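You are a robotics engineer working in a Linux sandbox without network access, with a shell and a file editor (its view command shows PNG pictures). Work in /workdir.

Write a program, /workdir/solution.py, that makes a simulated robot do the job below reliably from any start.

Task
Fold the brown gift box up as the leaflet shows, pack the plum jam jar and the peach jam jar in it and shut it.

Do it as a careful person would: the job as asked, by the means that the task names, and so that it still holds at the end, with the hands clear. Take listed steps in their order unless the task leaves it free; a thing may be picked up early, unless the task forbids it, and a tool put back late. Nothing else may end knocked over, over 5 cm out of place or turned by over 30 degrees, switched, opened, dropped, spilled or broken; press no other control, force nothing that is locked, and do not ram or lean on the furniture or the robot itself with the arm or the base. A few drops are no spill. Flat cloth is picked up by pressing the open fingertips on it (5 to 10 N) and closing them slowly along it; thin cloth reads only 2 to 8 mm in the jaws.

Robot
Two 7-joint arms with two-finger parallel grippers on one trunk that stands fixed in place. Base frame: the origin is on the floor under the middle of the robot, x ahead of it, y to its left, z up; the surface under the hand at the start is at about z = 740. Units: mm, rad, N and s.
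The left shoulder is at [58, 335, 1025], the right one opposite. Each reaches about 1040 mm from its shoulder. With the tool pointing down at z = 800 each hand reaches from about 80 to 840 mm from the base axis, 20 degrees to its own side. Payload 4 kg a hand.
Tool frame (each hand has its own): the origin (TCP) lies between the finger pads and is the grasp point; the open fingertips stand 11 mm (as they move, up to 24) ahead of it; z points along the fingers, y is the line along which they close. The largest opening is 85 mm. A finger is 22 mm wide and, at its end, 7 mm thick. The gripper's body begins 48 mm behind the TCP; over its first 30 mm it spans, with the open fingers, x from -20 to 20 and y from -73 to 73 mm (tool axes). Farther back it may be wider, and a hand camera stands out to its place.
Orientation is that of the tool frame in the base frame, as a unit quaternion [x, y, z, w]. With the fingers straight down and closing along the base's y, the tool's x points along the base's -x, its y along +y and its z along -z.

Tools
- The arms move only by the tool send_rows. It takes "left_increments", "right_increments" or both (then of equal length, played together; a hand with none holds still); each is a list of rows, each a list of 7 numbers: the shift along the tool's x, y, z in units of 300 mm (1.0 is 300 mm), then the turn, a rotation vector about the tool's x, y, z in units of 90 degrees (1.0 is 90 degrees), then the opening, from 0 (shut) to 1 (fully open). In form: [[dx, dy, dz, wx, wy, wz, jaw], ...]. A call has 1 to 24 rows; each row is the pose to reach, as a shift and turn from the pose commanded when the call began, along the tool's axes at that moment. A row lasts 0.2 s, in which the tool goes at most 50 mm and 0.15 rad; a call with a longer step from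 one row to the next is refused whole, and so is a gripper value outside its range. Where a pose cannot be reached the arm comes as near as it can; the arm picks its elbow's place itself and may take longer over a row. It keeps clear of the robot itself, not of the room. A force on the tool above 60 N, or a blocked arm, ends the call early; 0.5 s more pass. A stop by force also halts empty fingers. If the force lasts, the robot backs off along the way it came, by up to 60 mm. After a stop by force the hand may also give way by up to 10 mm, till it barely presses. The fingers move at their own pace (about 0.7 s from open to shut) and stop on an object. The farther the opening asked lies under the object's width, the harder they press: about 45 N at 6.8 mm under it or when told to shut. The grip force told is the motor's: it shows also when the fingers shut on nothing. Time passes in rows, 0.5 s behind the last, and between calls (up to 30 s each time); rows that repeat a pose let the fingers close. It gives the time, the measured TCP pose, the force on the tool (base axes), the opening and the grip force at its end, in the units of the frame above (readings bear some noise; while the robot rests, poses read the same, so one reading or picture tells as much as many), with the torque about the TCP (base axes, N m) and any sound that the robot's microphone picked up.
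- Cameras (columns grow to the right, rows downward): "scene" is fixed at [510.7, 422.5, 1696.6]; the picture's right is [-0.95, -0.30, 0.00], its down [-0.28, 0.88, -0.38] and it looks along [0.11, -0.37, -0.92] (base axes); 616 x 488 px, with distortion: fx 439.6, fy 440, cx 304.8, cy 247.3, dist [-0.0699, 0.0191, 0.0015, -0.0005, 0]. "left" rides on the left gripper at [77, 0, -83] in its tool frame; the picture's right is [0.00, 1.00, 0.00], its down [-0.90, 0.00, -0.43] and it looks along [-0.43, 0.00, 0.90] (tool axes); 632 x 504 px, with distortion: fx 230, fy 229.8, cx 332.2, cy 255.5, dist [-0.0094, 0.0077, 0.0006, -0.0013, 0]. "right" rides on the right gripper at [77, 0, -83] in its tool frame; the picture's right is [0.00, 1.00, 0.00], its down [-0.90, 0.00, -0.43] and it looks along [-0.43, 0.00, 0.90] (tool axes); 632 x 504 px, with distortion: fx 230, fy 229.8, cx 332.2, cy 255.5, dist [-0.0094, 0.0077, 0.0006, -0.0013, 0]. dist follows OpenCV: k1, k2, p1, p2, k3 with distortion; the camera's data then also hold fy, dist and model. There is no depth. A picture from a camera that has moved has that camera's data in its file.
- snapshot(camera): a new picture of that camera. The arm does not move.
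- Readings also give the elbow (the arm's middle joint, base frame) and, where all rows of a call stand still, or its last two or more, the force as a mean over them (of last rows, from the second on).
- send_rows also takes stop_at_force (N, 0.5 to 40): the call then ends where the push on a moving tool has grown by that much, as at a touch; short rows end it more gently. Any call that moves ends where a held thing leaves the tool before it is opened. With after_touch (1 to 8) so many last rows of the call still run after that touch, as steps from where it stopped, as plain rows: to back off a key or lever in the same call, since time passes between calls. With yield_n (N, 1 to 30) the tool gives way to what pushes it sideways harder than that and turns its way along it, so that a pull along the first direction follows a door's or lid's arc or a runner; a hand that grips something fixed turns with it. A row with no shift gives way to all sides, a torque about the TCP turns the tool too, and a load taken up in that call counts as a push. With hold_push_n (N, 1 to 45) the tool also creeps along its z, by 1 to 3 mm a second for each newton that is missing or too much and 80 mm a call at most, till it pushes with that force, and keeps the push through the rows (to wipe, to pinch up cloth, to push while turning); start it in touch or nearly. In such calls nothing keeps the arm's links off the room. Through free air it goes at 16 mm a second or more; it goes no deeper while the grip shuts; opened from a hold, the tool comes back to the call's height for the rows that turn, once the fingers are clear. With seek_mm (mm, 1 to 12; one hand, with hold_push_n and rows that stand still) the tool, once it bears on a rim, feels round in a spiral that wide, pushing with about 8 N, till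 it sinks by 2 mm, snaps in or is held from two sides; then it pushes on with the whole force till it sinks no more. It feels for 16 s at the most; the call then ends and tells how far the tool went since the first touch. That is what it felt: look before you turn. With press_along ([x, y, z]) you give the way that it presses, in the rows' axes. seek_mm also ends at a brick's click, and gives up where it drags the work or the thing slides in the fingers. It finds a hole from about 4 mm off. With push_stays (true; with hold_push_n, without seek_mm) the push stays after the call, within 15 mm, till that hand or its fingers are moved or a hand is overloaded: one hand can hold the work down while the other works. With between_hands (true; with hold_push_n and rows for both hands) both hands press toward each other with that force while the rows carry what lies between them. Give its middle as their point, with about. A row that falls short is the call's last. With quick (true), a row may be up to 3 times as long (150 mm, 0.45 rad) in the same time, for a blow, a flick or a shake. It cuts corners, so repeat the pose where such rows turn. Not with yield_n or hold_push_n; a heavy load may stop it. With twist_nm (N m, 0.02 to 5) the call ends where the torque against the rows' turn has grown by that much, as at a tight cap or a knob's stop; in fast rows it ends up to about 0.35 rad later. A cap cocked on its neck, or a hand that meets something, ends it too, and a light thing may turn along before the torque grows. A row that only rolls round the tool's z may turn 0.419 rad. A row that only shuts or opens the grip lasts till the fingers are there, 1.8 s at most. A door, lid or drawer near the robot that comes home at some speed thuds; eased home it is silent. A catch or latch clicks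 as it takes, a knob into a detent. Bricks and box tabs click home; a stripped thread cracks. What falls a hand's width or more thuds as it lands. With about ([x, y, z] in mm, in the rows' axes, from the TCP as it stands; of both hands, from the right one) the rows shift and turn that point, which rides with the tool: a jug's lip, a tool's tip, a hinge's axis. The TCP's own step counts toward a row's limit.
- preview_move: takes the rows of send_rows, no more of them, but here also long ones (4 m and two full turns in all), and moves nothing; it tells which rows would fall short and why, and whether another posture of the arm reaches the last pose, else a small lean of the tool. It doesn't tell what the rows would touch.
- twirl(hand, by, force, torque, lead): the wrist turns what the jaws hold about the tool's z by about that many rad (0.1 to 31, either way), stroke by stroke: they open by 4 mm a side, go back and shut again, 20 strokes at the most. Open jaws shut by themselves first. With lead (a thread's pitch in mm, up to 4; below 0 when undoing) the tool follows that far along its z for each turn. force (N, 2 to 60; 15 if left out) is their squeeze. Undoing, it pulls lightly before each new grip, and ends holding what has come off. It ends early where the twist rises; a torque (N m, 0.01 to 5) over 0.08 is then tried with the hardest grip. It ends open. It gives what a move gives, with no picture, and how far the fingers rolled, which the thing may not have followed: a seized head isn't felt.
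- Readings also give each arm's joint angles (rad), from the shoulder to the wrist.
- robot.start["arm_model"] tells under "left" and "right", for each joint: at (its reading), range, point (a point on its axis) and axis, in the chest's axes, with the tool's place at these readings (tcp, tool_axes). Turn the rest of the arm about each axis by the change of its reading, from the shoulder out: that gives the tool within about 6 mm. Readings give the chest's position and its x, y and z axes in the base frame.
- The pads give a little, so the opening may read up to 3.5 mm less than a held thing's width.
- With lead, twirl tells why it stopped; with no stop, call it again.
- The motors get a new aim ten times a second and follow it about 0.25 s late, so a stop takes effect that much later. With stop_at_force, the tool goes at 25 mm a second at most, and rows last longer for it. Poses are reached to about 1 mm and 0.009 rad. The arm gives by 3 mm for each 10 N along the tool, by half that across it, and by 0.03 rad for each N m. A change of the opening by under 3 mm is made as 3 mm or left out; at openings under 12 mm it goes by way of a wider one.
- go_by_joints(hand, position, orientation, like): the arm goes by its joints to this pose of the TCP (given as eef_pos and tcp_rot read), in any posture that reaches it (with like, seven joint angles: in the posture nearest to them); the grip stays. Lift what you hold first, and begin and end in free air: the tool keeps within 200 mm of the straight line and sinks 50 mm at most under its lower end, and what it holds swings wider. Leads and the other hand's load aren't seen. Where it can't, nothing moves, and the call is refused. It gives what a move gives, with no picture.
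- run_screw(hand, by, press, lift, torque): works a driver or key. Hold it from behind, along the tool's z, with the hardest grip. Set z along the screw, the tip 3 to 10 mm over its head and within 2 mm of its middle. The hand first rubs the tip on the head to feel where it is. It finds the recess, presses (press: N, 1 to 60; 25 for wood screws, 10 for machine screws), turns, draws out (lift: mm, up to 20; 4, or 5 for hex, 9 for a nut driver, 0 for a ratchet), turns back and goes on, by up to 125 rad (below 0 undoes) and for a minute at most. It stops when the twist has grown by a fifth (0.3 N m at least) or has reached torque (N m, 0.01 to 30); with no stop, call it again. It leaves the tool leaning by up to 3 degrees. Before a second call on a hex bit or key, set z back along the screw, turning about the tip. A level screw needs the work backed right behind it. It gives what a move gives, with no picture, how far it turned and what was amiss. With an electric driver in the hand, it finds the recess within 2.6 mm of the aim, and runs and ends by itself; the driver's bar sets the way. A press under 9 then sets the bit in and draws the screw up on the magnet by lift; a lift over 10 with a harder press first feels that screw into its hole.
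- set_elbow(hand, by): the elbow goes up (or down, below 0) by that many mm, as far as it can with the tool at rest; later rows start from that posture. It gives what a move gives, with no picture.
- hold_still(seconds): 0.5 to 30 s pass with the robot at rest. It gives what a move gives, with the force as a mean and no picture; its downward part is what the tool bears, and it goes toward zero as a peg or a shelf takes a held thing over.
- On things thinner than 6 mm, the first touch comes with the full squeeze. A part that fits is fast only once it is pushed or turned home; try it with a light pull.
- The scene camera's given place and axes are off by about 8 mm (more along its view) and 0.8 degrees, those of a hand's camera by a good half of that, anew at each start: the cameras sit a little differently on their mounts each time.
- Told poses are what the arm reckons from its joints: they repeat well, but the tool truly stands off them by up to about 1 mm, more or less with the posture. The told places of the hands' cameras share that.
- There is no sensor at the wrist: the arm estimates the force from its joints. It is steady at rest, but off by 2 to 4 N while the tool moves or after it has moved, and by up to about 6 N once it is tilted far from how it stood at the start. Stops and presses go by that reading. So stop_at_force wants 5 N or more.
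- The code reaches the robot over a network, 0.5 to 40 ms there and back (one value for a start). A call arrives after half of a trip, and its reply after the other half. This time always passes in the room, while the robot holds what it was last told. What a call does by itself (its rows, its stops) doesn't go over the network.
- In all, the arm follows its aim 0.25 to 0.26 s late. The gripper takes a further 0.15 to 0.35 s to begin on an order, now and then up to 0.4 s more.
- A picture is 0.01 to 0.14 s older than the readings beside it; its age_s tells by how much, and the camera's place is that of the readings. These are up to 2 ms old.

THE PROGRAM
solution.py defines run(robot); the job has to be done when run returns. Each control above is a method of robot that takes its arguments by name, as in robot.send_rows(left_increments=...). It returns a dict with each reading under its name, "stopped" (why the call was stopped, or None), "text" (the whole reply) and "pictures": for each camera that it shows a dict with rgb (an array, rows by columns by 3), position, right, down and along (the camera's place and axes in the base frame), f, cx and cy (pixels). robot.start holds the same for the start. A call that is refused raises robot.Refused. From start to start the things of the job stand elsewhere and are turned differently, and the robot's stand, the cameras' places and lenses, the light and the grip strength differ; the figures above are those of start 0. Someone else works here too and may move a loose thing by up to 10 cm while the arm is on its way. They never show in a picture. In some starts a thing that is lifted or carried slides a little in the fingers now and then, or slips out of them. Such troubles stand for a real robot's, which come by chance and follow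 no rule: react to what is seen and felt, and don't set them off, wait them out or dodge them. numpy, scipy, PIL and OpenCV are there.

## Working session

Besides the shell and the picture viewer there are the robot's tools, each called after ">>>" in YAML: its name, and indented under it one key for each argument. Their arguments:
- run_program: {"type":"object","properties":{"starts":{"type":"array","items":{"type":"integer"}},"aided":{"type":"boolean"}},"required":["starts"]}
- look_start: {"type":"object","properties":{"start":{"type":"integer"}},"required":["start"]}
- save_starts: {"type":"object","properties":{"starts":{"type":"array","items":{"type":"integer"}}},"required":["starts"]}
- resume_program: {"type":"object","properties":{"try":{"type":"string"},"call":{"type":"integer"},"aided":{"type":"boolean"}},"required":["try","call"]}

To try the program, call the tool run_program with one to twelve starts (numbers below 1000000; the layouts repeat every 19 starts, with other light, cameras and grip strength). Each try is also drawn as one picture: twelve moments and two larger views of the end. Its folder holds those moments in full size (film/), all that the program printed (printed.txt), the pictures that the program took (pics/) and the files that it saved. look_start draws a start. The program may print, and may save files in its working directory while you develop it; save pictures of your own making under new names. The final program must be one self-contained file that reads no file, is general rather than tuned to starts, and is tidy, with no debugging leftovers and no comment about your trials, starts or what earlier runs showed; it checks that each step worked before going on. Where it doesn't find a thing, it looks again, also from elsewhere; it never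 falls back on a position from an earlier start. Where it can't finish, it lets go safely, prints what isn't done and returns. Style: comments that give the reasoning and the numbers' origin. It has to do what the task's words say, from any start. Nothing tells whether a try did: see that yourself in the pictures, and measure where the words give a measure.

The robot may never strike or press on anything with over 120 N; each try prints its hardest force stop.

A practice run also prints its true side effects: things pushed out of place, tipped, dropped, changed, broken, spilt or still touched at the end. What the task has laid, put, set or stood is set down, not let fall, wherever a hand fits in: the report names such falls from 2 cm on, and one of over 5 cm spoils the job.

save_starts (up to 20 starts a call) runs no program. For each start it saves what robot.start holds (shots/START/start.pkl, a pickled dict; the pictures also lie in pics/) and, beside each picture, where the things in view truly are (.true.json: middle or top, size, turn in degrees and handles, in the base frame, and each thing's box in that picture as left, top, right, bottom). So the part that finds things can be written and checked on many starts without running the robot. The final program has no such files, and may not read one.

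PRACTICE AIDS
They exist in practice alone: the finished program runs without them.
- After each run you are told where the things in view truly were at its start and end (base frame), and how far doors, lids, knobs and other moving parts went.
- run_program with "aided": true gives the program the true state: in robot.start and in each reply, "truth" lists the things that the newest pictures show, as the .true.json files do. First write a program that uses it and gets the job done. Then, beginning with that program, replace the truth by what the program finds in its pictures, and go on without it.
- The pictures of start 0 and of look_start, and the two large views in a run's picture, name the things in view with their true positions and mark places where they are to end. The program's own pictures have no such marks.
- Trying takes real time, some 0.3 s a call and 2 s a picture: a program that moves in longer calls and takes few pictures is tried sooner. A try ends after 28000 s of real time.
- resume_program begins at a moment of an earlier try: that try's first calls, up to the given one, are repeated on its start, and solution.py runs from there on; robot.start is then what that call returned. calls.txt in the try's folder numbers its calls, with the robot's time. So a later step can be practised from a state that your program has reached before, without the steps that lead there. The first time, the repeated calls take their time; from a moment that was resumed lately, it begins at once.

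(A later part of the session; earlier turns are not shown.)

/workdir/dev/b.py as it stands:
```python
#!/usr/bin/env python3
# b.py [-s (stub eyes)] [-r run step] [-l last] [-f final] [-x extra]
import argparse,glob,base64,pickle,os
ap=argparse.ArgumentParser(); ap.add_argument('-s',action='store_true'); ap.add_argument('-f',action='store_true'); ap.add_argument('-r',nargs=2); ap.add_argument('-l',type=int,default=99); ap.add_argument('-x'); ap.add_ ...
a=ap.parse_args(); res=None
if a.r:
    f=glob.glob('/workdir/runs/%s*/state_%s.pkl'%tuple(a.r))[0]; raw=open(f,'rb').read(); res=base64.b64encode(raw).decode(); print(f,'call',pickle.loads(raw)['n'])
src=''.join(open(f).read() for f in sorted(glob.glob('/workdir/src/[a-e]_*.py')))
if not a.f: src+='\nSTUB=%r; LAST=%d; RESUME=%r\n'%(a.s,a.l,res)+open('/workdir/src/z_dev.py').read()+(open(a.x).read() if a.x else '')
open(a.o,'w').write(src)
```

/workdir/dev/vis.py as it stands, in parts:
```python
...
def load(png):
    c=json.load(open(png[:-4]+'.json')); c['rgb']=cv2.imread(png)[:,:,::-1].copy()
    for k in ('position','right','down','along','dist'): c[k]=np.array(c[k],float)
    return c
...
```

>>> run_program:
  starts: [1,10]
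  aided: true

```text
start 1: the program ran to its end; ended at 339 s after 142 calls; force stops 0; side effects: gift box left side is still touched; gift box left inner is still touched; picture: runs/040_start1/film.png
truly, at the start (base frame, mm): brown gift box middle [499.0, 26.0, 741.0], turned -97.0 degrees; plum jam jar middle [463.0, -220.0, 763.0], turned -100.0 degrees; brown gift box inside top [503.0, 26.0, 743.0], turned -97.0 degrees; peach jam jar middle [598.0, -261.0, 763.0], turned -111.0 degrees; brown gift box left outer wall middle [514.0, 151.0, 741.0], turned to -0.0 degrees (shut 90.0, open 0.0); brown gift box left wall top middle [519.0, 185.0, 741.0], turned to 0.0 degrees (shut 90.0, open 0.0); brown gift box left inner wall middle [523.0, 219.0, 741.0], turned to 0.0 degrees (shut 90.0, open 0.0); brown gift box left back ear middle [596.0, 129.0, 741.0], turned to 0.0 degrees (shut 90.0, open 0.0); brown gift box left front ear middle [430.0, 150.0, 741.0], turned to -0.0 degrees (shut 90.0, open 0.0); brown gift box back wall middle [584.0, 16.0, 741.0], turned to -0.0 degrees (shut 90.0, open 0.0); brown gift box front wall middle [414.0, 37.0, 741.0], turned to 0.0 degrees (shut 90.0, open 0.0); brown gift box left lid wing middle [680.0, 110.0, 741.0], turned to 0.0 degrees (shut 90.0, open 0.0); brown gift box right inner wall middle [475.0, -166.0, 741.0], turned to 0.0 degrees (shut 90.0, open 0.0); brown gift box right wall top middle [479.0, -132.0, 741.0], turned to 0.0 degrees (shut 90.0, open 0.0); brown gift box lid middle [667.0, 6.0, 741.0], turned to -0.0 degrees (shut 90.0, open 0.0); brown gift box right outer wall middle [484.0, -98.0, 741.0], turned to -0.0 degrees (shut 90.0, open 0.0)
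truly, at the end (base frame, mm): brown gift box middle [494.0, 227.0, 742.0], turned -90.0 degrees; plum jam jar middle [463.0, -220.0, 763.0], turned -100.0 degrees; brown gift box inside top [498.0, 227.0, 743.0], turned -90.0 degrees; peach jam jar middle [598.0, -261.0, 763.0], turned -111.0 degrees; brown gift box left wall top middle [495.0, 317.0, 804.0], turned to 94.0 degrees (shut 90.0, open 0.0); brown gift box left outer wall middle [495.0, 320.0, 773.0], turned to 89.9 degrees (shut 90.0, open 0.0); brown gift box left inner wall middle [495.0, 314.0, 773.0], turned to 86.4 degrees (shut 90.0, open 0.0); brown gift box left front ear middle [465.0, 317.0, 771.0], turned to 89.5 degrees (shut 90.0, open 0.0); brown gift box left back ear middle [526.0, 317.0, 772.0], turned to 89.5 degrees (shut 90.0, open 0.0); brown gift box right inner wall middle [494.0, 109.0, 822.0], turned to 20.0 degrees (shut 90.0, open 0.0); brown gift box right wall top middle [494.0, 92.0, 792.0], turned to 52.4 degrees (shut 90.0, open 0.0); brown gift box left lid wing middle [553.0, 332.0, 857.0], turned to 0.0 degrees (shut 90.0, open 0.0); brown gift box right lid wing middle [552.0, 122.0, 857.0], turned to 0.0 degrees (shut 90.0, open 0.0); brown gift box front wall middle [441.0, 227.0, 773.0], turned to 90.3 degrees (shut 90.0, open 0.0); brown gift box back wall middle [550.0, 227.0, 773.0], turned to 87.8 degrees (shut 90.0, open 0.0); brown gift box right front ear middle [464.0, 136.0, 771.0], turned to 86.4 degrees (shut 90.0, open 0.0)
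truly, parts that move: brown gift box left outer wall turns from 90 (shut) to 0 (open) degrees: -0 at the start, -0 to 90.3 on the way, 89.9 at the end; brown gift box left wall top turns from 90 (shut) to 0 (open) degrees: 0 at the start, 0 to 98.5 on the way, 94 at the end; brown gift box left inner wall turns from 90 (shut) to 0 (open) degrees: 0 at the start, 0 to 109.4 on the way, 86.4 at the end; brown gift box left back ear turns from 90 (shut) to 0 (open) degrees: 0 at the start, -37.6 to 146.2 on the way, 89.5 at the end; brown gift box left front ear turns from 90 (shut) to 0 (open) degrees: -0 at the start, -4.4 to 155.5 on the way, 89.5 at the end; brown gift box back wall turns from 90 (shut) to 0 (open) degrees: -0 at the start, -0 to 150.2 on the way, 87.8 at the end; brown gift box front wall turns from 90 (shut) to 0 (open) degrees: 0 at the start, 0 to 137 on the way, 90.3 at the end; brown gift box left lid wing turns from 90 (shut) to 0 (open) degrees: 0 at the start, 0 to 0 on the way, 0 at the end
C=86 lBE=7 rBE=-18 | unseen [] | sw [41, 7]
   jump[67] right [0.39, 0.96, 0.17, 1.47, -1.34, 0.97, 2.22] t 146.5
   jump[68] right [0.55, 0.99, 0.44, 1.48, -1.5, 1.14, 2.25] t 147.9
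  look[74] t=165 r (493.0 228.0 -90.3) FRO=90 BAC=80 lBE=7 rBE=88 | unseen ['rBE'] | sw [41, -12]
  look[81] t=185 r (493.9 228.0 -90.0) FRO=90 BAC=80 lBE=7 rFE=84 rBE=88 | unseen [] | sw [41, -8]
   jump[83] right [1.34, 0.81, 0.35, 1.63, 0.64, 0.54, 1.48] t 192.6
   jump[84] right [1.13, 0.79, 0.0, 1.62, 0.98, 0.69, 1.24] t 194.2
   jump[85] right [0.93, 0.83, -0.34, 1.61, 1.22, 0.87, 1.11] t 195.7
  look[90] t=205 l (493.9 227.5 -89.8) FRO=92 BAC=85 lBE=7 rFE=90 rBE=90 | unseen [] | sw [56, 14]
STEP 5 left_wall [90] t=205.2
  look[97] t=225 l (493.9 227.6 -89.9) FRO=92 BAC=86 lBE=88 rFE=90 rBE=90 | unseen ['lBE'] | sw [54, 14]
  look[104] t=244 l (494.9 228.1 -90.3) FRO=92 BAC=87 lFE=88 lBE=88 rFE=90 rBE=90 | unseen ['lFE'] | sw [53, 14]
   NOTE[110] stopped in row 20 (left hand): the held thing left the tool; the commanded pose is now the measured one
  look[115] t=269 l (496.7 226.3 -90.2) FRO=91 BAC=87 lFE=88 lBE=88 lO=90 lT=79 lI=88 rFE=90 rBE=90 rO=4 | unseen ['lI'] | sw [20, 11]
   jump[117] left [-0.73, 0.52, -1.06, 2.1, 0.86, 0.69, 2.27] t 275.2
   jump[118] left [-0.84, 0.71, -1.34, 2.1, 1.09, 0.91, 2.06] t 276.6
   NOTE[119] heard: click, click
  look[123] t=287 l (496.3 226.3 -90.2) FRO=91 BAC=87 lFE=88 lBE=88 lO=90 lT=95 lI=88 rFE=90 rBE=90 rO=4 | unseen ['lI'] | sw [58, 11]
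STEP 6 right_wall [123] t=287.2
  look[130] t=304 r (496.7 225.9 -90.1) FRO=91 BAC=88 lFE=90 lBE=90 lO=90 lT=94 lI=86 rFE=90 rBE=90 rO=4 | unseen ['rFE', 'rBE'] | sw [41, 37]
   jump[132] right [-0.51, 1.16, -1.03, 2.17, -0.2, -0.21, 0.16] t 312.9
   jump[133] right [-0.27, 0.92, -0.62, 2.18, 1.01, -0.41, -1.19] t 317.4
   jump[134] right [0.11, 0.8, -0.08, 2.19, 1.2, -0.78, -1.53] t 319.4
   jump[135] right [0.52, 0.85, 0.5, 2.21, 1.22, -1.17, -1.7] t 322.3
   NOTE[140] right hand out of reach, approached as far as the arm can: row 18 (row 18: joint 7 at its end (1 is at the shoulder); short by 3.0 mm and 0.07 rad)
roll the right side wall: the right hand is out of reach
   NOTE[141] stopped in row 4 (right hand): the held thing left the tool; the commanded pose is now the measured one
   NOTE[142] right hand out of reach, approached as far as the arm can: row 9 (row 9: the arm would meet the robot's body; short by 8.0 mm and 0.122 rad)
FAILED Missed('the right hand is out of reach') [142]

start 10: the program ran to its end; ended at 314 s after 129 calls; force stops 0; side effects: gift box right front ear is still touched; gift box right back ear is still touched; gift box front is still touched; picture: runs/040_start10/film.png
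truly, at the start (base frame, mm): brown gift box middle [415.0, 189.0, 741.0], turned -98.0 degrees; plum jam jar middle [357.0, -161.0, 763.0], turned -84.0 degrees; brown gift box inside top [419.0, 188.0, 743.0], turned -98.0 degrees; peach jam jar middle [476.0, -112.0, 763.0], turned -92.0 degrees; brown gift box left back ear middle [515.0, 289.0, 741.0], turned to 0.0 degrees (shut 90.0, open 0.0); brown gift box back wall middle [500.0, 176.0, 741.0], turned to -0.0 degrees (shut 90.0, open 0.0); brown gift box left outer wall middle [433.0, 312.0, 741.0], turned to -0.0 degrees (shut 90.0, open 0.0); brown gift box left wall top middle [438.0, 347.0, 741.0], turned to 0.0 degrees (shut 90.0, open 0.0); brown gift box left lid wing middle [598.0, 268.0, 741.0], turned to 0.0 degrees (shut 90.0, open 0.0); brown gift box lid middle [583.0, 164.0, 741.0], turned to -0.0 degrees (shut 90.0, open 0.0); brown gift box left inner wall middle [443.0, 381.0, 741.0], turned to 0.0 degrees (shut 90.0, open 0.0); brown gift box left front ear middle [348.0, 313.0, 741.0], turned to -0.0 degrees (shut 90.0, open 0.0); brown gift box front wall middle [331.0, 201.0, 741.0], turned to 0.0 degrees (shut 90.0, open 0.0); brown gift box right lid wing middle [567.0, 60.0, 741.0], turned to 0.0 degrees (shut 90.0, open 0.0); brown gift box right back ear middle [481.0, 64.0, 741.0], turned to 0.0 degrees (shut 90.0, open 0.0); brown gift box right inner wall middle [387.0, -3.0, 741.0], turned to 0.0 degrees (shut 90.0, open 0.0)
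truly, at the end (base frame, mm): brown gift box middle [500.0, 225.0, 741.0], turned -90.0 degrees; brown gift box inside top [504.0, 225.0, 743.0], turned -90.0 degrees; peach jam jar middle [476.0, -112.0, 763.0], turned -92.0 degrees; brown gift box right front ear middle [471.0, 134.0, 771.0], turned to 89.2 degrees (shut 90.0, open 0.0); brown gift box right back ear middle [529.0, 134.0, 771.0], turned to 89.3 degrees (shut 90.0, open 0.0); brown gift box right outer wall middle [500.0, 100.0, 742.0], turned to 0.8 degrees (shut 90.0, open 0.0); brown gift box right wall top middle [500.0, 65.0, 742.0], turned to 1.3 degrees (shut 90.0, open 0.0); brown gift box front wall middle [447.0, 225.0, 773.0], turned to 91.6 degrees (shut 90.0, open 0.0); brown gift box right lid wing middle [550.0, 119.0, 857.0], turned to 0.0 degrees (shut 90.0, open 0.0); brown gift box right inner wall middle [500.0, 31.0, 744.0], turned to 1.3 degrees (shut 90.0, open 0.0); brown gift box back wall middle [553.0, 224.0, 773.0], turned to 91.4 degrees (shut 90.0, open 0.0); brown gift box left lid wing middle [551.0, 330.0, 857.0], turned to -1.0 degrees (shut 90.0, open 0.0); brown gift box left wall top middle [501.0, 357.0, 794.0], turned to 36.9 degrees (shut 90.0, open 0.0); brown gift box lid middle [551.0, 224.0, 857.0], turned to 0.8 degrees (shut 90.0, open 0.0); brown gift box left inner wall middle [501.0, 328.0, 809.0], turned to 70.9 degrees (shut 90.0, open 0.0); brown gift box left outer wall middle [501.0, 338.0, 766.0], turned to 51.6 degrees (shut 90.0, open 0.0)
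truly, parts that move: brown gift box left back ear turns from 90 (shut) to 0 (open) degrees: 0 at the start, -36.6 to 150.6 on the way, 90 at the end; brown gift box back wall turns from 90 (shut) to 0 (open) degrees: -0 at the start, -0 to 149.5 on the way, 91.4 at the end; brown gift box left outer wall turns from 90 (shut) to 0 (open) degrees: -0 at the start, -0 to 90.5 on the way, 51.6 at the end; brown gift box left wall top turns from 90 (shut) to 0 (open) degrees: 0 at the start, 0 to 67.6 on the way, 36.9 at the end; brown gift box left lid wing turns from 90 (shut) to 0 (open) degrees: 0 at the start, -1 to 0 on the way, -1 at the end; brown gift box lid turns from 90 (shut) to 0 (open) degrees: -0 at the start, -0.4 to 1 on the way, 0.8 at the end; brown gift box left inner wall turns from 90 (shut) to 0 (open) degrees: 0 at the start, 0 to 123.8 on the way, 70.9 at the end; brown gift box left front ear turns from 90 (shut) to 0 (open) degrees: -0 at the start, -3.8 to 153.3 on the way, 89.1 at the end
-0.28, 0.71, 0.46] t 16.2
   jump[9] left [-1.41, 0.48, -1.29, 2.15, 0.06, 0.67, 0.1] t 17.9
   jump[10] left [-1.45, 0.65, -1.49, 2.14, 0.39, 0.72, -0.25] t 19.6
  look[12] t=20 lr (414.7 188.6 -98.4)  | unseen [] | sw [44, -19]
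STEP 1 square_up [12] t=19.6
  look[18] t=34 lr (416.0 220.4 -91.6)  | unseen [] | sw [86, 4]
STEP 2 front_wall [18] t=34.3
  look[28] t=64 lr (415.6 220.3 -91.5) FRO=80 | unseen [] | sw [86, 5]
STEP 3 back_wall [28] t=64.5
  look[38] t=86 lr (415.4 220.3 -91.6) FRO=80 lBE=63 | unseen [] | sw [85, 9]
  look[48] t=118 lr (405.9 227.9 -98.7) FRO=79 BAC=88 lBE=7 rBE=-16 | unseen [] | sw [85, 9]
STEP 4 right_ears [48] t=118.1
   jump[50] left [-1.39, 0.99, -1.38, 2.28, 0.68, 0.69, 1.37] t 121.6
   jump[51] left [-1.33, 0.82, -1.18, 2.28, 0.35, 0.57, 1.74] t 123.3
  look[56] t=130 r (495.9 224.9 -90.0) FRO=90 BAC=82 lBE=7 rBE=-16 rT=4 | unseen [] | sw [40, 9]
   jump[58] right [0.39, 0.97, 0.17, 1.46, -1.33, 0.98, 2.22] t 134.3
   jump[59] right [0.54, 1.0, 0.44, 1.47, -1.49, 1.15, 2.25] t 135.7
  look[65] t=152 r (494.2 225.6 -90.4) FRO=90 BAC=79 lBE=7 rBE=88 | unseen ['rBE'] | sw [40, -12]
  look[72] t=172 r (495.0 226.0 -90.0) FRO=90 BAC=79 lBE=7 rFE=81 rBE=88 | unseen [] | sw [40, -8]
   jump[74] right [1.34, 0.81, 0.35, 1.63, 0.65, 0.54, 1.48] t 179.1
   jump[75] right [1.13, 0.79, 0.0, 1.62, 0.99, 0.69, 1.24] t 180.8
   jump[76] right [0.92, 0.83, -0.34, 1.61, 1.22, 0.87, 1.11] t 182.3
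  look[81] t=191 l (495.0 225.8 -90.0) FRO=92 BAC=88 lBE=7 rFE=90 rBE=90 | unseen [] | sw [55, 14]
STEP 5 left_wall [81] t=191.2
  look[88] t=210 l (495.4 225.8 -90.0) FRO=92 BAC=89 lBE=88 rFE=90 rBE=90 | unseen ['lBE'] | sw [57, 14]
  look[95] t=231 l (498.1 221.0 -90.1) FRO=93 BAC=90 lFE=88 lBE=88 rFE=91 rBE=91 | unseen ['lFE'] | sw [55, 14]
  look[105] t=257 l (499.1 223.3 -90.3) FRO=92 BAC=90 lFE=88 lBE=88 lO=50 lT=37 lI=61 rFE=90 rBE=90 | unseen [] | sw [19, 10]
   jump[107] left [-1.11, 1.03, -0.46, 1.56, -0.43, 1.1, 0.96] t 261.6
   jump[108] left [-1.31, 1.17, -0.86, 1.55, -0.04, 1.03, 0.62] t 263.4
  look[117] t=286 l (500.0 224.2 -90.5) FRO=92 BAC=91 lFE=88 lBE=88 lO=51 lT=37 lI=67 rFE=89 rBE=89 | unseen [] | sw [30, 8]
   jump[119] left [-1.16, 1.06, -0.56, 1.55, -0.34, 1.08, 0.88] t 290.5
   jump[120] left [-1.3, 1.18, -0.85, 1.54, -0.04, 1.04, 0.62] t 292.1
  look[129] t=314 l (500.2 224.6 -90.1) FRO=92 BAC=91 lFE=88 lBE=88 lO=52 lT=37 lI=71 rFE=89 rBE=89 | unseen [] | sw [31, 6]
FAILED Stuck('could not roll the left side wall') [129]
```

View /workdir/runs/040_start10/film.png

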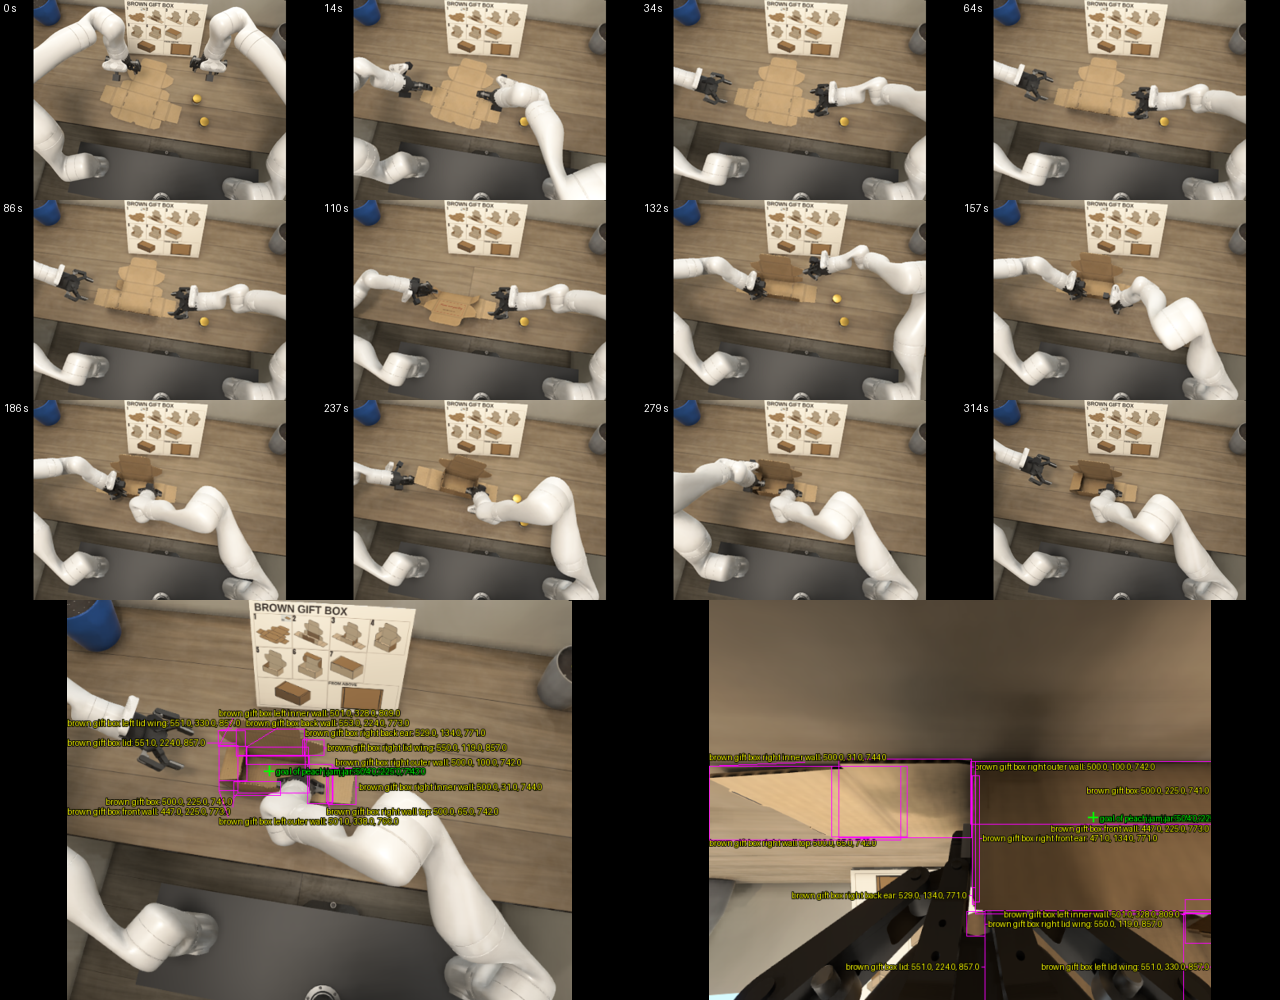

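```bash
cd /workdir && cat > dev/tr.py <<'E'
import sys,pickle,numpy as np,glob
from scipy.spatial.transform import Rotation as Ro
np.set_printoptions(suppress=True,linewidth=200,precision=1)
d=glob.glob('/workdir/runs/%s*'%sys.argv[1])[0]; a,b=int(sys.argv[2]),int(sys.argv[3]); hs=sys.argv[4] if len(sys.argv)>4 else 'lr'
for n,name,t,r in pickle.load(open(d+'/trace.pkl','rb')):
    if a<=n<=b:
        for h in ('left','right'):
            if h[0] in hs:
                R=Ro.from_quat(r[h+'_tcp_rot']).as_matrix()
                print(n,name[:4],t,h[0],np.array(r[h+'_eef_pos']),'z',np.round(R[:,2],2).tolist(),'F',np.round(r[h+'_force']).tolist(),'o',r[h+'_opening'],'q',np.round(r[h+'_joint angles'],2).tolist())
E
python3 dev/tr.py 040_start10 88 105; python3 dev/tr.py 040_start1 105 113 l
```

```text
89 send 213.2 l [407.4 367.1 847.1] z [0.0, -0.42, -0.91] F [0.0, -2.0, 2.0] o 0.0 q [-1.12, 0.8, -1.03, 2.0, 0.34, 0.79, 1.54]
89 send 213.2 r [488.1 135.7 779.7] z [0.59, -0.0, -0.81] F [-3.0, 1.0, 10.0] o 2.9 q [0.92, 0.95, -0.29, 1.55, 1.3, 0.8, 1.07]
90 send 215.3 l [406.9 341.3 793.3] z [0.0, -0.42, -0.91] F [0.0, -1.0, 2.0] o 0.0 q [-0.99, 0.88, -0.91, 2.08, 0.42, 0.6, 1.47]
90 send 215.3 r [488.1 135.7 779.7] z [0.59, -0.0, -0.81] F [-3.0, 1.0, 10.0] o 2.9 q [0.92, 0.95, -0.29, 1.55, 1.3, 0.8, 1.07]
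91 send 218.5 l [470.2 306.  793.6] z [-0.14, -0.42, -0.9] F [2.0, -1.0, 2.0] o 0.0 q [-0.79, 1.02, -0.96, 1.77, 0.45, 0.89, 1.62]
91 send 218.5 r [490.6 132.  779.1] z [0.58, -0.0, -0.81] F [2.0, -3.0, 10.0] o 3.2 q [0.91, 0.95, -0.28, 1.56, 1.3, 0.8, 1.07]
92 hold 225.0 l [469.9 306.2 793.5] z [-0.14, -0.42, -0.9] F [1.0, -1.0, 2.0] o 0.0 q [-0.79, 1.02, -0.96, 1.77, 0.45, 0.89, 1.62]
92 hold 225.0 r [490.5 132.1 779.1] z [0.58, -0.01, -0.81] F [1.0, -3.0, 10.0] o 3.2 q [0.91, 0.95, -0.28, 1.56, 1.3, 0.8, 1.07]
93 send 227.1 l [468.3 358.2 793.1] z [0.0, -0.43, -0.9] F [-0.0, -2.0, 2.0] o 0.0 q [-0.93, 0.95, -0.9, 1.86, 0.41, 0.73, 1.5]
93 send 227.1 r [490.5 132.1 779.1] z [0.58, -0.01, -0.81] F [1.0, -3.0, 10.0] o 3.2 q [0.91, 0.95, -0.28, 1.56, 1.3, 0.8, 1.07]
94 send 230.8 l [475.6 429.1 902.5] z [0.0, -0.77, -0.64] F [0.0, -1.0, 1.0] o 85.3 q [-1.22, 1.13, -1.11, 1.48, 0.13, 1.29, 1.82]
94 send 230.8 r [490.5 132.1 779. ] z [0.58, -0.01, -0.81] F [1.0, -3.0, 10.0] o 3.2 q [0.91, 0.95, -0.28, 1.56, 1.3, 0.8, 1.07]
96 send 233.9 l [481.  488.8 815.5] z [0.24, -0.74, -0.62] F [-1.0, -3.0, 3.0] o 0.0 q [-1.21, 1.08, -0.64, 1.57, -0.28, 1.04, 0.82]
96 send 233.9 r [490.5 132.1 779. ] z [0.58, -0.0, -0.81] F [1.0, -3.0, 10.0] o 3.2 q [0.91, 0.95, -0.28, 1.56, 1.3, 0.8, 1.07]
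97 send 235.8 l [480.7 488.8 815.3] z [0.24, -0.74, -0.62] F [-1.0, -3.0, 2.0] o 0.0 q [-1.21, 1.08, -0.64, 1.58, -0.28, 1.04, 0.82]
97 send 235.8 r [491.4 117.6 788.1] z [0.58, 0.3, -0.75] F [1.0, -0.0, -0.0] o 2.9 q [0.76, 0.86, -0.28, 1.9, 2.11, 0.56, 0.14]
98 send 237.1 l [480.9 425.  811.1] z [0.24, -0.74, -0.62] F [-0.0, -2.0, 1.0] o 0.0 q [-1.18, 1.06, -0.69, 1.75, -0.31, 0.86, 0.81]
98 send 237.1 r [491.7 117.2 787.5] z [0.59, 0.3, -0.75] F [-1.0, -0.0, 0.0] o 2.9 q [0.76, 0.86, -0.28, 1.9, 2.11, 0.56, 0.14]
99 send 239.1 l [480.8 425.5 811.2] z [0.24, -0.74, -0.62] F [-1.0, -1.0, 1.0] o 0.0 q [-1.18, 1.06, -0.69, 1.74, -0.31, 0.86, 0.81]
99 send 239.1 r [491.5 136.3 787.9] z [0.59, 0.0, -0.81] F [-1.0, -2.0, 1.0] o 3.2 q [0.96, 0.92, -0.21, 1.55, 1.22, 0.75, 1.11]
100 send 240.0 l [480.7 424.8 811. ] z [0.24, -0.74, -0.62] F [-1.0, -2.0, 0.0] o 0.0 q [-1.18, 1.06, -0.69, 1.75, -0.31, 0.86, 0.81]
100 send 240.0 r [490.  134.2 778.6] z [0.58, -0.0, -0.81] F [-1.0, -1.0, 8.0] o 3.2 q [0.96, 0.94, -0.2, 1.56, 1.23, 0.74, 1.09]
101 send 245.1 l [480.7 302.  785.3] z [0.25, 0.0, -0.97] F [1.0, 1.0, 4.0] o 31.0 q [0.14, 0.58, 0.09, 2.19, -0.21, 0.13, 0.13]
101 send 245.1 r [489.9 133.6 779.2] z [0.58, -0.0, -0.81] F [-1.0, 0.0, 9.0] o 3.2 q [0.96, 0.94, -0.2, 1.56, 1.23, 0.74, 1.09]
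102 send 247.6 l [480.1 311.5 790.3] z [0.24, 0.01, -0.97] F [2.0, 2.0, -2.0] o 9.4 q [0.14, 0.56, 0.1, 2.18, -0.2, 0.17, 0.14]
102 send 247.6 r [490.3 132.6 779. ] z [0.58, 0.0, -0.81] F [-1.0, -3.0, 10.0] o 3.2 q [0.96, 0.93, -0.2, 1.56, 1.24, 0.73, 1.08]
103 send 250.7 l [463.8 311.2 860. ] z [0.24, 0.0, -0.97] F [0.0, -0.0, 1.0] o 29.9 q [0.19, 0.36, 0.18, 2.17, -0.15, 0.37, 0.1]
103 send 250.7 r [490.3 134.  778.7] z [0.59, -0.0, -0.81] F [0.0, 0.0, 9.0] o 2.9 q [0.96, 0.94, -0.2, 1.56, 1.24, 0.74, 1.09]
104 send 256.6 l [478.8 424.5 902.2] z [0.01, -0.77, -0.64] F [-1.0, -3.0, 2.0] o 85.3 q [-0.91, 0.86, -0.41, 1.51, -0.42, 1.35, 2.33]
104 send 256.6 r [490.2 134.  778.5] z [0.59, -0.0, -0.81] F [0.0, 0.0, 9.0] o 2.9 q [0.96, 0.94, -0.2, 1.56, 1.24, 0.74, 1.09]
106 send 259.8 l [482.4 491.5 814.7] z [0.24, -0.75, -0.62] F [-0.0, -3.0, 2.0] o 0.0 q [-0.86, 0.96, -0.02, 1.57, -0.76, 1.28, 1.22]
107 go_b 261.6 l [482.5 491.2 814.8] z [0.24, -0.74, -0.62] F [-1.0, -3.0, 1.0] o 0.0 q [-1.11, 1.03, -0.46, 1.56, -0.44, 1.1, 0.96]
108 go_b 263.4 l [482.9 492.  814.9] z [0.24, -0.74, -0.62] F [-0.0, -3.0, 1.0] o 0.0 q [-1.3, 1.17, -0.84, 1.55, -0.06, 1.03, 0.64]
109 send 265.4 l [482.9 491.8 814.7] z [0.23, -0.75, -0.62] F [-0.0, -3.0, 1.0] o 0.0 q [-1.3, 1.17, -0.84, 1.55, -0.06, 1.03, 0.64]
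110 send 266.7 l [482.2 427.2 811. ] z [0.23, -0.74, -0.63] F [-0.0, -3.0, 3.0] o 0.0 q [-1.26, 1.14, -0.85, 1.73, -0.09, 0.85, 0.62]
111 send 268.8 l [482.1 427.8 811.1] z [0.23, -0.74, -0.63] F [0.0, -3.0, 2.0] o 0.0 q [-1.26, 1.14, -0.86, 1.72, -0.09, 0.85, 0.62]
112 send 269.8 l [482.  427.6 811.2] z [0.23, -0.75, -0.62] F [0.0, -3.0, 2.0] o 0.0 q [-1.26, 1.14, -0.86, 1.72, -0.09, 0.85, 0.62]
113 send 274.4 l [483.5 305.9 787.2] z [0.25, -0.01, -0.97] F [1.0, 4.0, 5.0] o 30.2 q [0.03, 0.58, -0.03, 2.18, 0.09, 0.13, -0.15]
```

```bash
cd /workdir && python3 dev/tr.py 040_start1/ 128 140 r; python3 dev/tr.py 040_start1/ 105 113 l; grep -n "def roll" -A42 dev/s3.py | head -80
```

```text
23:def roll_path(B,sx,Y=-12):
24-    out=[B.tip((sx*x,Y,z),*tilted(sx*t),j,toward=(-sx,0,0)) for x,z,j,t in ROLL]
25-    return out+[B.tip((sx*95,Y,z),*tilted(sx*t),j,toward=(sx,0,0)) for j,t,z in CRIMP]
26-def take_wall(A,B,h,other_goal,z=880):
27-    w=OTHER[h]
28-    A.reach({h:wall_grip(B,h,26,83),w:other_goal},z=z,back=60)
29-    G=wall_grip(B,h,0); A.go(h,wall_grip(B,h,0,86),wall_grip(B,h,0,86),G,G,A.loaded(h,G,DOWN*10),A.loaded(h,G,DOWN*20)); st(A,B,'wall held')
30-def leave_wall(A,B,h):
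31-    G=wall_grip(B,h,0); A.go(h,G,wall_grip(B,h,0,84),*[wall_grip(B,h,26,84)]*3); A.go(h,wall_grip(B,h,26,84).back(80))
32-def ears(A,B,h):
33-    sx=SIDE[h]; P=[q for _,q,_ in ear_path(B,sx,'front')]; Q=[q for _,q,_ in ear_path(B,sx,'back')]
34-    take_wall(A,B,OTHER[h],P[0])
35-    A.go(h,*P,step=12); wait(A,4)
36-    far=Q[0].moved(B.d(sx*60,0,5))
37-    A.go(h,*P[:6:-1],P[7].moved(B.d(sx*25,0,0)),far.moved(B.d(0,-60,0)),far,Q[0])
38-    A.go(h,*Q,step=12); wait(A,4); truth(A,h)
39-    A.go(h,*Q[:6:-1],Q[7].moved(B.d(sx*25,0,0)),Q[7].moved(B.d(sx*80,-20,60))); truth(A,h,'free')
40-def end_grip(B,h,jaw,X=90,z=26,Y=11,t=36):
41-    q=B.tip((SIDE[h]*X,Y,z),lean(0,-t),(0,-1,0),max(jaw,3)); q.jaw=jaw
42-    return q
43-def take_ears(A,B,h):
44-    A.reach({h:end_grip(B,h,44,96,28)},back=70,swivel=20); jt(A,h)
45-    A.go(h,end_grip(B,h,28,94,28),end_grip(B,h,14,92,28),end_grip(B,h,0,90,28),end_grip(B,h,0,90,28)); st(A,B,'ears pinched',[h]); truth(A,h)
46-    for z in (22,16,10):
47-        A.go(h,end_grip(B,h,0,90,z),step=3); st(A,B,'down',[h]); truth(A,h)
48-def ear(A,B,h,wall,first=0,top=155,dwell=6):
49-    sx=SIDE[h]; P=[q for _,q,_ in ear_path(B,sx,wall,top)]
50-    A.reach({h:P[first]},back=60,swivel=20)
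51-    A.go(h,*P[first:],step=12); wait(A,dwell); truth(A,h,'max')
52-    A.go(h,*P[:6:-1],P[7].moved(B.d(sx*15,0,0)),P[7].moved(B.d(sx*15,0,0)).back(70)); truth(A,h,'free')
53-def side(A,B,h,G):
54-    sx=SIDE[h]; o=OTHER[h]; P=roll_path(B,sx)
55-    tipped=lambda t: G.about(B.p(-sx*94,0,0),B.d(0,-sx,0),t)
56-    A.reach({h:P[0]},back=0,swivel=30); jt(A,h)
57-    A.go(o,G,*[tipped(t) for t in (3,6,9,12)]); st(A,B,'tipped')
58-    A.go(h,P[1],step=20); A.go(o,*[tipped(t) for t in (9,6,3,0)],A.loaded(o,G,DOWN*10),A.loaded(o,G,DOWN*20)); st(A,B,'under'); truth(A,h)
59-    A.go(h,*P[2:14],step=10); st(A,B,'rolled',[h]); truth(A,h)
60-    A.play({h:[q for q in P[14:] for _ in range(2)]}); st(A,B,'crimped',[h]); truth(A,h)
61-    q=B.tip((sx*89.8,-12,28),*tilted(0),9.7); q.jaw=0
62-    A.go(h,q,q); st(A,B,'squeezed'); truth(A,h)
63-    q.jaw=30; A.go(h,q,q,q,q.back(70)); truth(A,h,'free')
64-def press_top(A,B,h,N=25):
65-    q=B.tip((SIDE[h]*87,-12,69),lean(0,-14),(0,-1,0))Traceback (most recent call last):
  File "/workdir/dev/tr.py", line 5, in <module>
    for n,name,t,r in pickle.load(open(d+'/trace.pkl','rb')):
                                  ~~~~^^^^^^^^^^^^^^^^^^^^^
NotADirectoryError: [Errno 20] Not a directory: '/workdir/runs/040_start1/look_037.pkl/trace.pkl'
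Traceback (most recent call last):
  File "/workdir/dev/tr.py", line 5, in <module>
    for n,name,t,r in pickle.load(open(d+'/trace.pkl','rb')):
                                  ~~~~^^^^^^^^^^^^^^^^^^^^^
NotADirectoryError: [Errno 20] Not a directory: '/workdir/runs/040_start1/look_037.pkl/trace.pkl'
```

```bash
cd /workdir && sed -i "s#d=glob.glob('/workdir/runs/%s\*'%sys.argv\[1\])\[0\]#d=sorted(glob.glob('/workdir/runs/%s*'%sys.argv[1]))[0]#" dev/tr.py && sed -i "s#f=glob.glob('/workdir/runs/%s\*/state_%s.pkl'%tuple(a.r))\[0\]#f=sorted(glob.glob('/workdir/runs/%s*/state_%s.pkl'%tuple(a.r)),key=len)[0]#" dev/b.py; python3 dev/tr.py 040_start1 128 140 r; python3 dev/tr.py 040_start1 105 113 l; sed -n 15,22p dev/s3.py; cat dev/sw.py
```

```text
128 send 301.2 r [476.2  24.  901.1] z [-0.39, 0.34, -0.86] F [-4.0, 0.0, 1.0] o 40.0 q [0.16, 0.92, -0.59, 1.19, -0.07, 1.29, 1.33]
129 send 304.0 r [475.8  23.9 900.9] z [0.01, 0.77, -0.64] F [-1.0, 0.0, -2.0] o 85.3 q [-0.28, 0.86, -0.88, 1.88, -0.57, 0.38, 1.79]
131 send 309.1 r [479.1 -42.2 814.2] z [0.24, 0.74, -0.62] F [0.0, -3.0, -3.0] o 0.0 q [-0.61, 1.46, -1.34, 2.16, -1.05, -0.49, 1.15]
132 go_b 312.9 r [478.6 -41.3 814.7] z [0.24, 0.74, -0.63] F [-0.0, 0.0, 0.0] o 0.0 q [-0.5, 1.16, -1.02, 2.17, -0.2, -0.2, 0.16]
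133 go_b 317.4 r [478.4 -41.4 814.7] z [0.24, 0.74, -0.62] F [0.0, -1.0, -1.0] o 0.0 q [-0.29, 0.94, -0.65, 2.18, 0.96, -0.39, -1.13]
134 go_b 319.4 r [478.1 -41.6 814.4] z [0.25, 0.74, -0.63] F [-1.0, -2.0, 1.0] o 0.0 q [0.07, 0.8, -0.14, 2.19, 1.18, -0.74, -1.5]
135 go_b 322.3 r [478.7 -42.5 815.7] z [0.25, 0.74, -0.63] F [-3.0, -1.0, -0.0] o 0.0 q [0.47, 0.83, 0.41, 2.21, 1.22, -1.11, -1.68]
136 send 324.2 r [478.7 -42.2 815.3] z [0.25, 0.74, -0.63] F [-2.0, -2.0, 0.0] o 0.0 q [0.47, 0.83, 0.41, 2.2, 1.22, -1.11, -1.68]
137 send 325.5 r [478.8  22.1 810.4] z [0.24, 0.74, -0.63] F [-0.0, -2.0, -2.0] o 0.0 q [0.6, 0.84, 0.36, 2.15, 1.09, -1.02, -1.74]
138 send 327.6 r [479.   22.4 810.4] z [0.25, 0.74, -0.63] F [-0.0, -3.0, -3.0] o 0.0 q [0.6, 0.84, 0.36, 2.15, 1.09, -1.02, -1.74]
139 send 328.5 r [478.8  22.3 810.7] z [0.25, 0.74, -0.63] F [-1.0, -2.0, -4.0] o 0.0 q [0.6, 0.84, 0.36, 2.15, 1.09, -1.02, -1.74]
140 send 334.2 r [479.2 144.2 799.3] z [0.24, 0.27, -0.93] F [-3.0, -2.0, -2.0] o 39.7 q [1.48, 1.18, 1.28, 1.6, 1.66, -1.06, -3.06]
105 send 246.8 l [478.7 496.1 815.2] z [0.24, -0.75, -0.62] F [-4.0, -0.0, -0.0] o 0.0 q [-1.2, 1.07, -0.6, 1.55, -0.3, 1.08, 0.85]
106 send 248.7 l [478.8 495.9 815.4] z [0.24, -0.75, -0.62] F [-4.0, -0.0, -0.0] o 0.0 q [-1.2, 1.07, -0.6, 1.55, -0.3, 1.08, 0.85]
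107 send 250.0 l [478.7 432.3 811.5] z [0.24, -0.75, -0.62] F [-4.0, 2.0, 1.0] o 0.0 q [-1.16, 1.04, -0.64, 1.73, -0.35, 0.9, 0.86]
108 send 252.0 l [478.7 432.  811.1] z [0.23, -0.75, -0.62] F [-3.0, 1.0, -1.0] o 0.0 q [-1.16, 1.04, -0.64, 1.73, -0.35, 0.9, 0.86]
109 send 252.9 l [478.6 432.3 811.5] z [0.24, -0.75, -0.62] F [-3.0, 1.0, -1.0] o 0.0 q [-1.16, 1.04, -0.64, 1.73, -0.35, 0.9, 0.86]
110 send 258.1 l [477.  307.2 784.8] z [0.24, -0.0, -0.97] F [-1.0, -0.0, 0.0] o 30.4 q [0.1, 0.57, 0.06, 2.19, -0.18, 0.14, 0.13]
111 send 258.8 l [477.4 308.5 784.4] z [0.24, -0.0, -0.97] F [-2.0, -0.0, 1.0] o 30.4 q [0.1, 0.58, 0.06, 2.19, -0.18, 0.14, 0.13]
112 send 261.3 l [478.  318.3 790.7] z [0.24, 0.01, -0.97] F [-1.0, -3.0, -3.0] o 9.3 q [0.09, 0.56, 0.08, 2.19, -0.17, 0.16, 0.14]
113 send 263.6 l [459.8 318.5 859.2] z [0.25, -0.0, -0.97] F [-1.0, 0.0, -1.0] o 29.9 q [0.13, 0.36, 0.13, 2.19, -0.13, 0.35, 0.11]
        z=lean(sx*25,np.interp(e,[90,150],[0,8])) if wall=='front' else lean(sx*np.interp(e,[20,110],[49,36]),np.interp(e,[20,110],[0,-26])-np.interp(e,[110,150],[0,4]))
        out.append((e,finger_on(B,H+np.interp(e,[0,60],[33,29])*o+30*U-1.5*n,n,z,UP),a))
    return out
def chain(sx,t,r): return {('outer',sx):t,('top',sx):r/2,('inner',sx):r/2}
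ROLL=[(250,20,0,55),(194,18,0,55),(180,38,0,55),(160,58,0,52),(140,76,15,50),(120,88,32,48),(100,92,46,45),(70,88,58,42)]
CRIMP=[(58,36,32),(51,28,34),(45,20,34),(39,12,31),(34,5,26),(30,0,21),(26,0,21),(22,0,23),(18,0,25),(14,0,27)]
def tilted(t,f=14):
    R=turn((0,1,0),t)@turn((1,0,0),f); return R@DOWN,R@vec(0,1,0)
# joint margins of every stroke against the elbow's swivel (closed-form SRS approximation, normal wrist branch)
import sys
args=sys.argv[1:]; sys.argv=['','572','196','-90',args[0],args[1],'0']
src=open('/workdir/dev/mock.py').read().replace("os.chdir('/tmp'); run(Mock())","")
src=src.replace("s.P[h]=p\n","s.P[h]=p; ROWS.append((h,'>'.join(n for n in names if n not in ('st','stroke')).replace('approach>approach','approach'),p)); continue\n")
ROWS=[]; exec(src); os.chdir('/tmp')
import io,contextlib
with contextlib.redirect_stdout(io.StringIO()): run(Mock())
SW=(-40,-20,0,20,40,60)
def ik(arm,p,sw,q):
    for _ in range(30):
        t,R,J,P=arm.forward(q); s0=arm.swivel(q); e=np.r_[p.p-t,Rotation.from_matrix(p.R@R.T).as_rotvec()*300,(sw-s0)*5]
        if np.abs(e).max()<0.5: return q,True
        g=np.zeros(7)
        for i in range(3): d=np.zeros(7); d[i]=1e-4; g[i]=(arm.swivel(q+d)-s0)/1e-4
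        M=np.vstack([J[:3],J[3:]*300,g*5]); dq=np.linalg.solve(M.T@M+np.eye(7)*4,M.T@e); q=q+dq*min(1,0.4/np.abs(dq).max())
    return q,False
wrap=lambda a:(a+np.pi)%(2*np.pi)-np.pi
for h in HANDS:
    arm=Arm(START,h); groups=[]
    for hh,n,p in ROWS:
        if hh!=h: continue
        if not groups or groups[-1][0]!=n: groups.append((n,[]))
        groups[-1][1].append(p)
    Q={sw:vec(START[h+'_joint angles']) for sw in SW}
    print(h,' '*44,'   '.join('sw%-4d j5  j6min j7   '%sw for sw in SW))
    for n,ps in groups:
        if n.endswith(('withdraw','approach')): ps=ps[-1:]
        out=[]
        for sw in SW:
            L=[]; ok=True
            for p in ps[::3]+ps[-1:]:
                q,o=ik(arm,p,sw,Q[sw]); ok&=o; q=wrap(q)
                if q[5]<0: q[4]+=np.pi; q[5]*=-1; q[6]+=np.pi; q=wrap(q)
                if o: Q[sw]=q
                L.append(q)
            L=np.array(L); j7=np.unwrap(L[:,6]); j7=(j7+2.6)%(2*np.pi)-2.6
            flag='' if ok else 'X'
            if np.abs(j7).max()>2.9: flag+='7'
            if L[:,5].max()>1.9: flag+='6'
            if L[:,5].min()<0.2: flag+='s'
            if np.abs(L[:,1]).max()>2.05: flag+='2'
            if L[:,3].max()>2.4: flag+='4'
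            out.append('%4.1f %3.1f %4.1f..%4.1f%-3s'%(L[np.abs(L[:,4]).argmax(),4],L[:,5].min(),j7.min(),j7.max(),flag))
        if not n.endswith('withdraw') or n.startswith('front_wall'): print('%-44s'%n[-44:],' | '.join(out))
```

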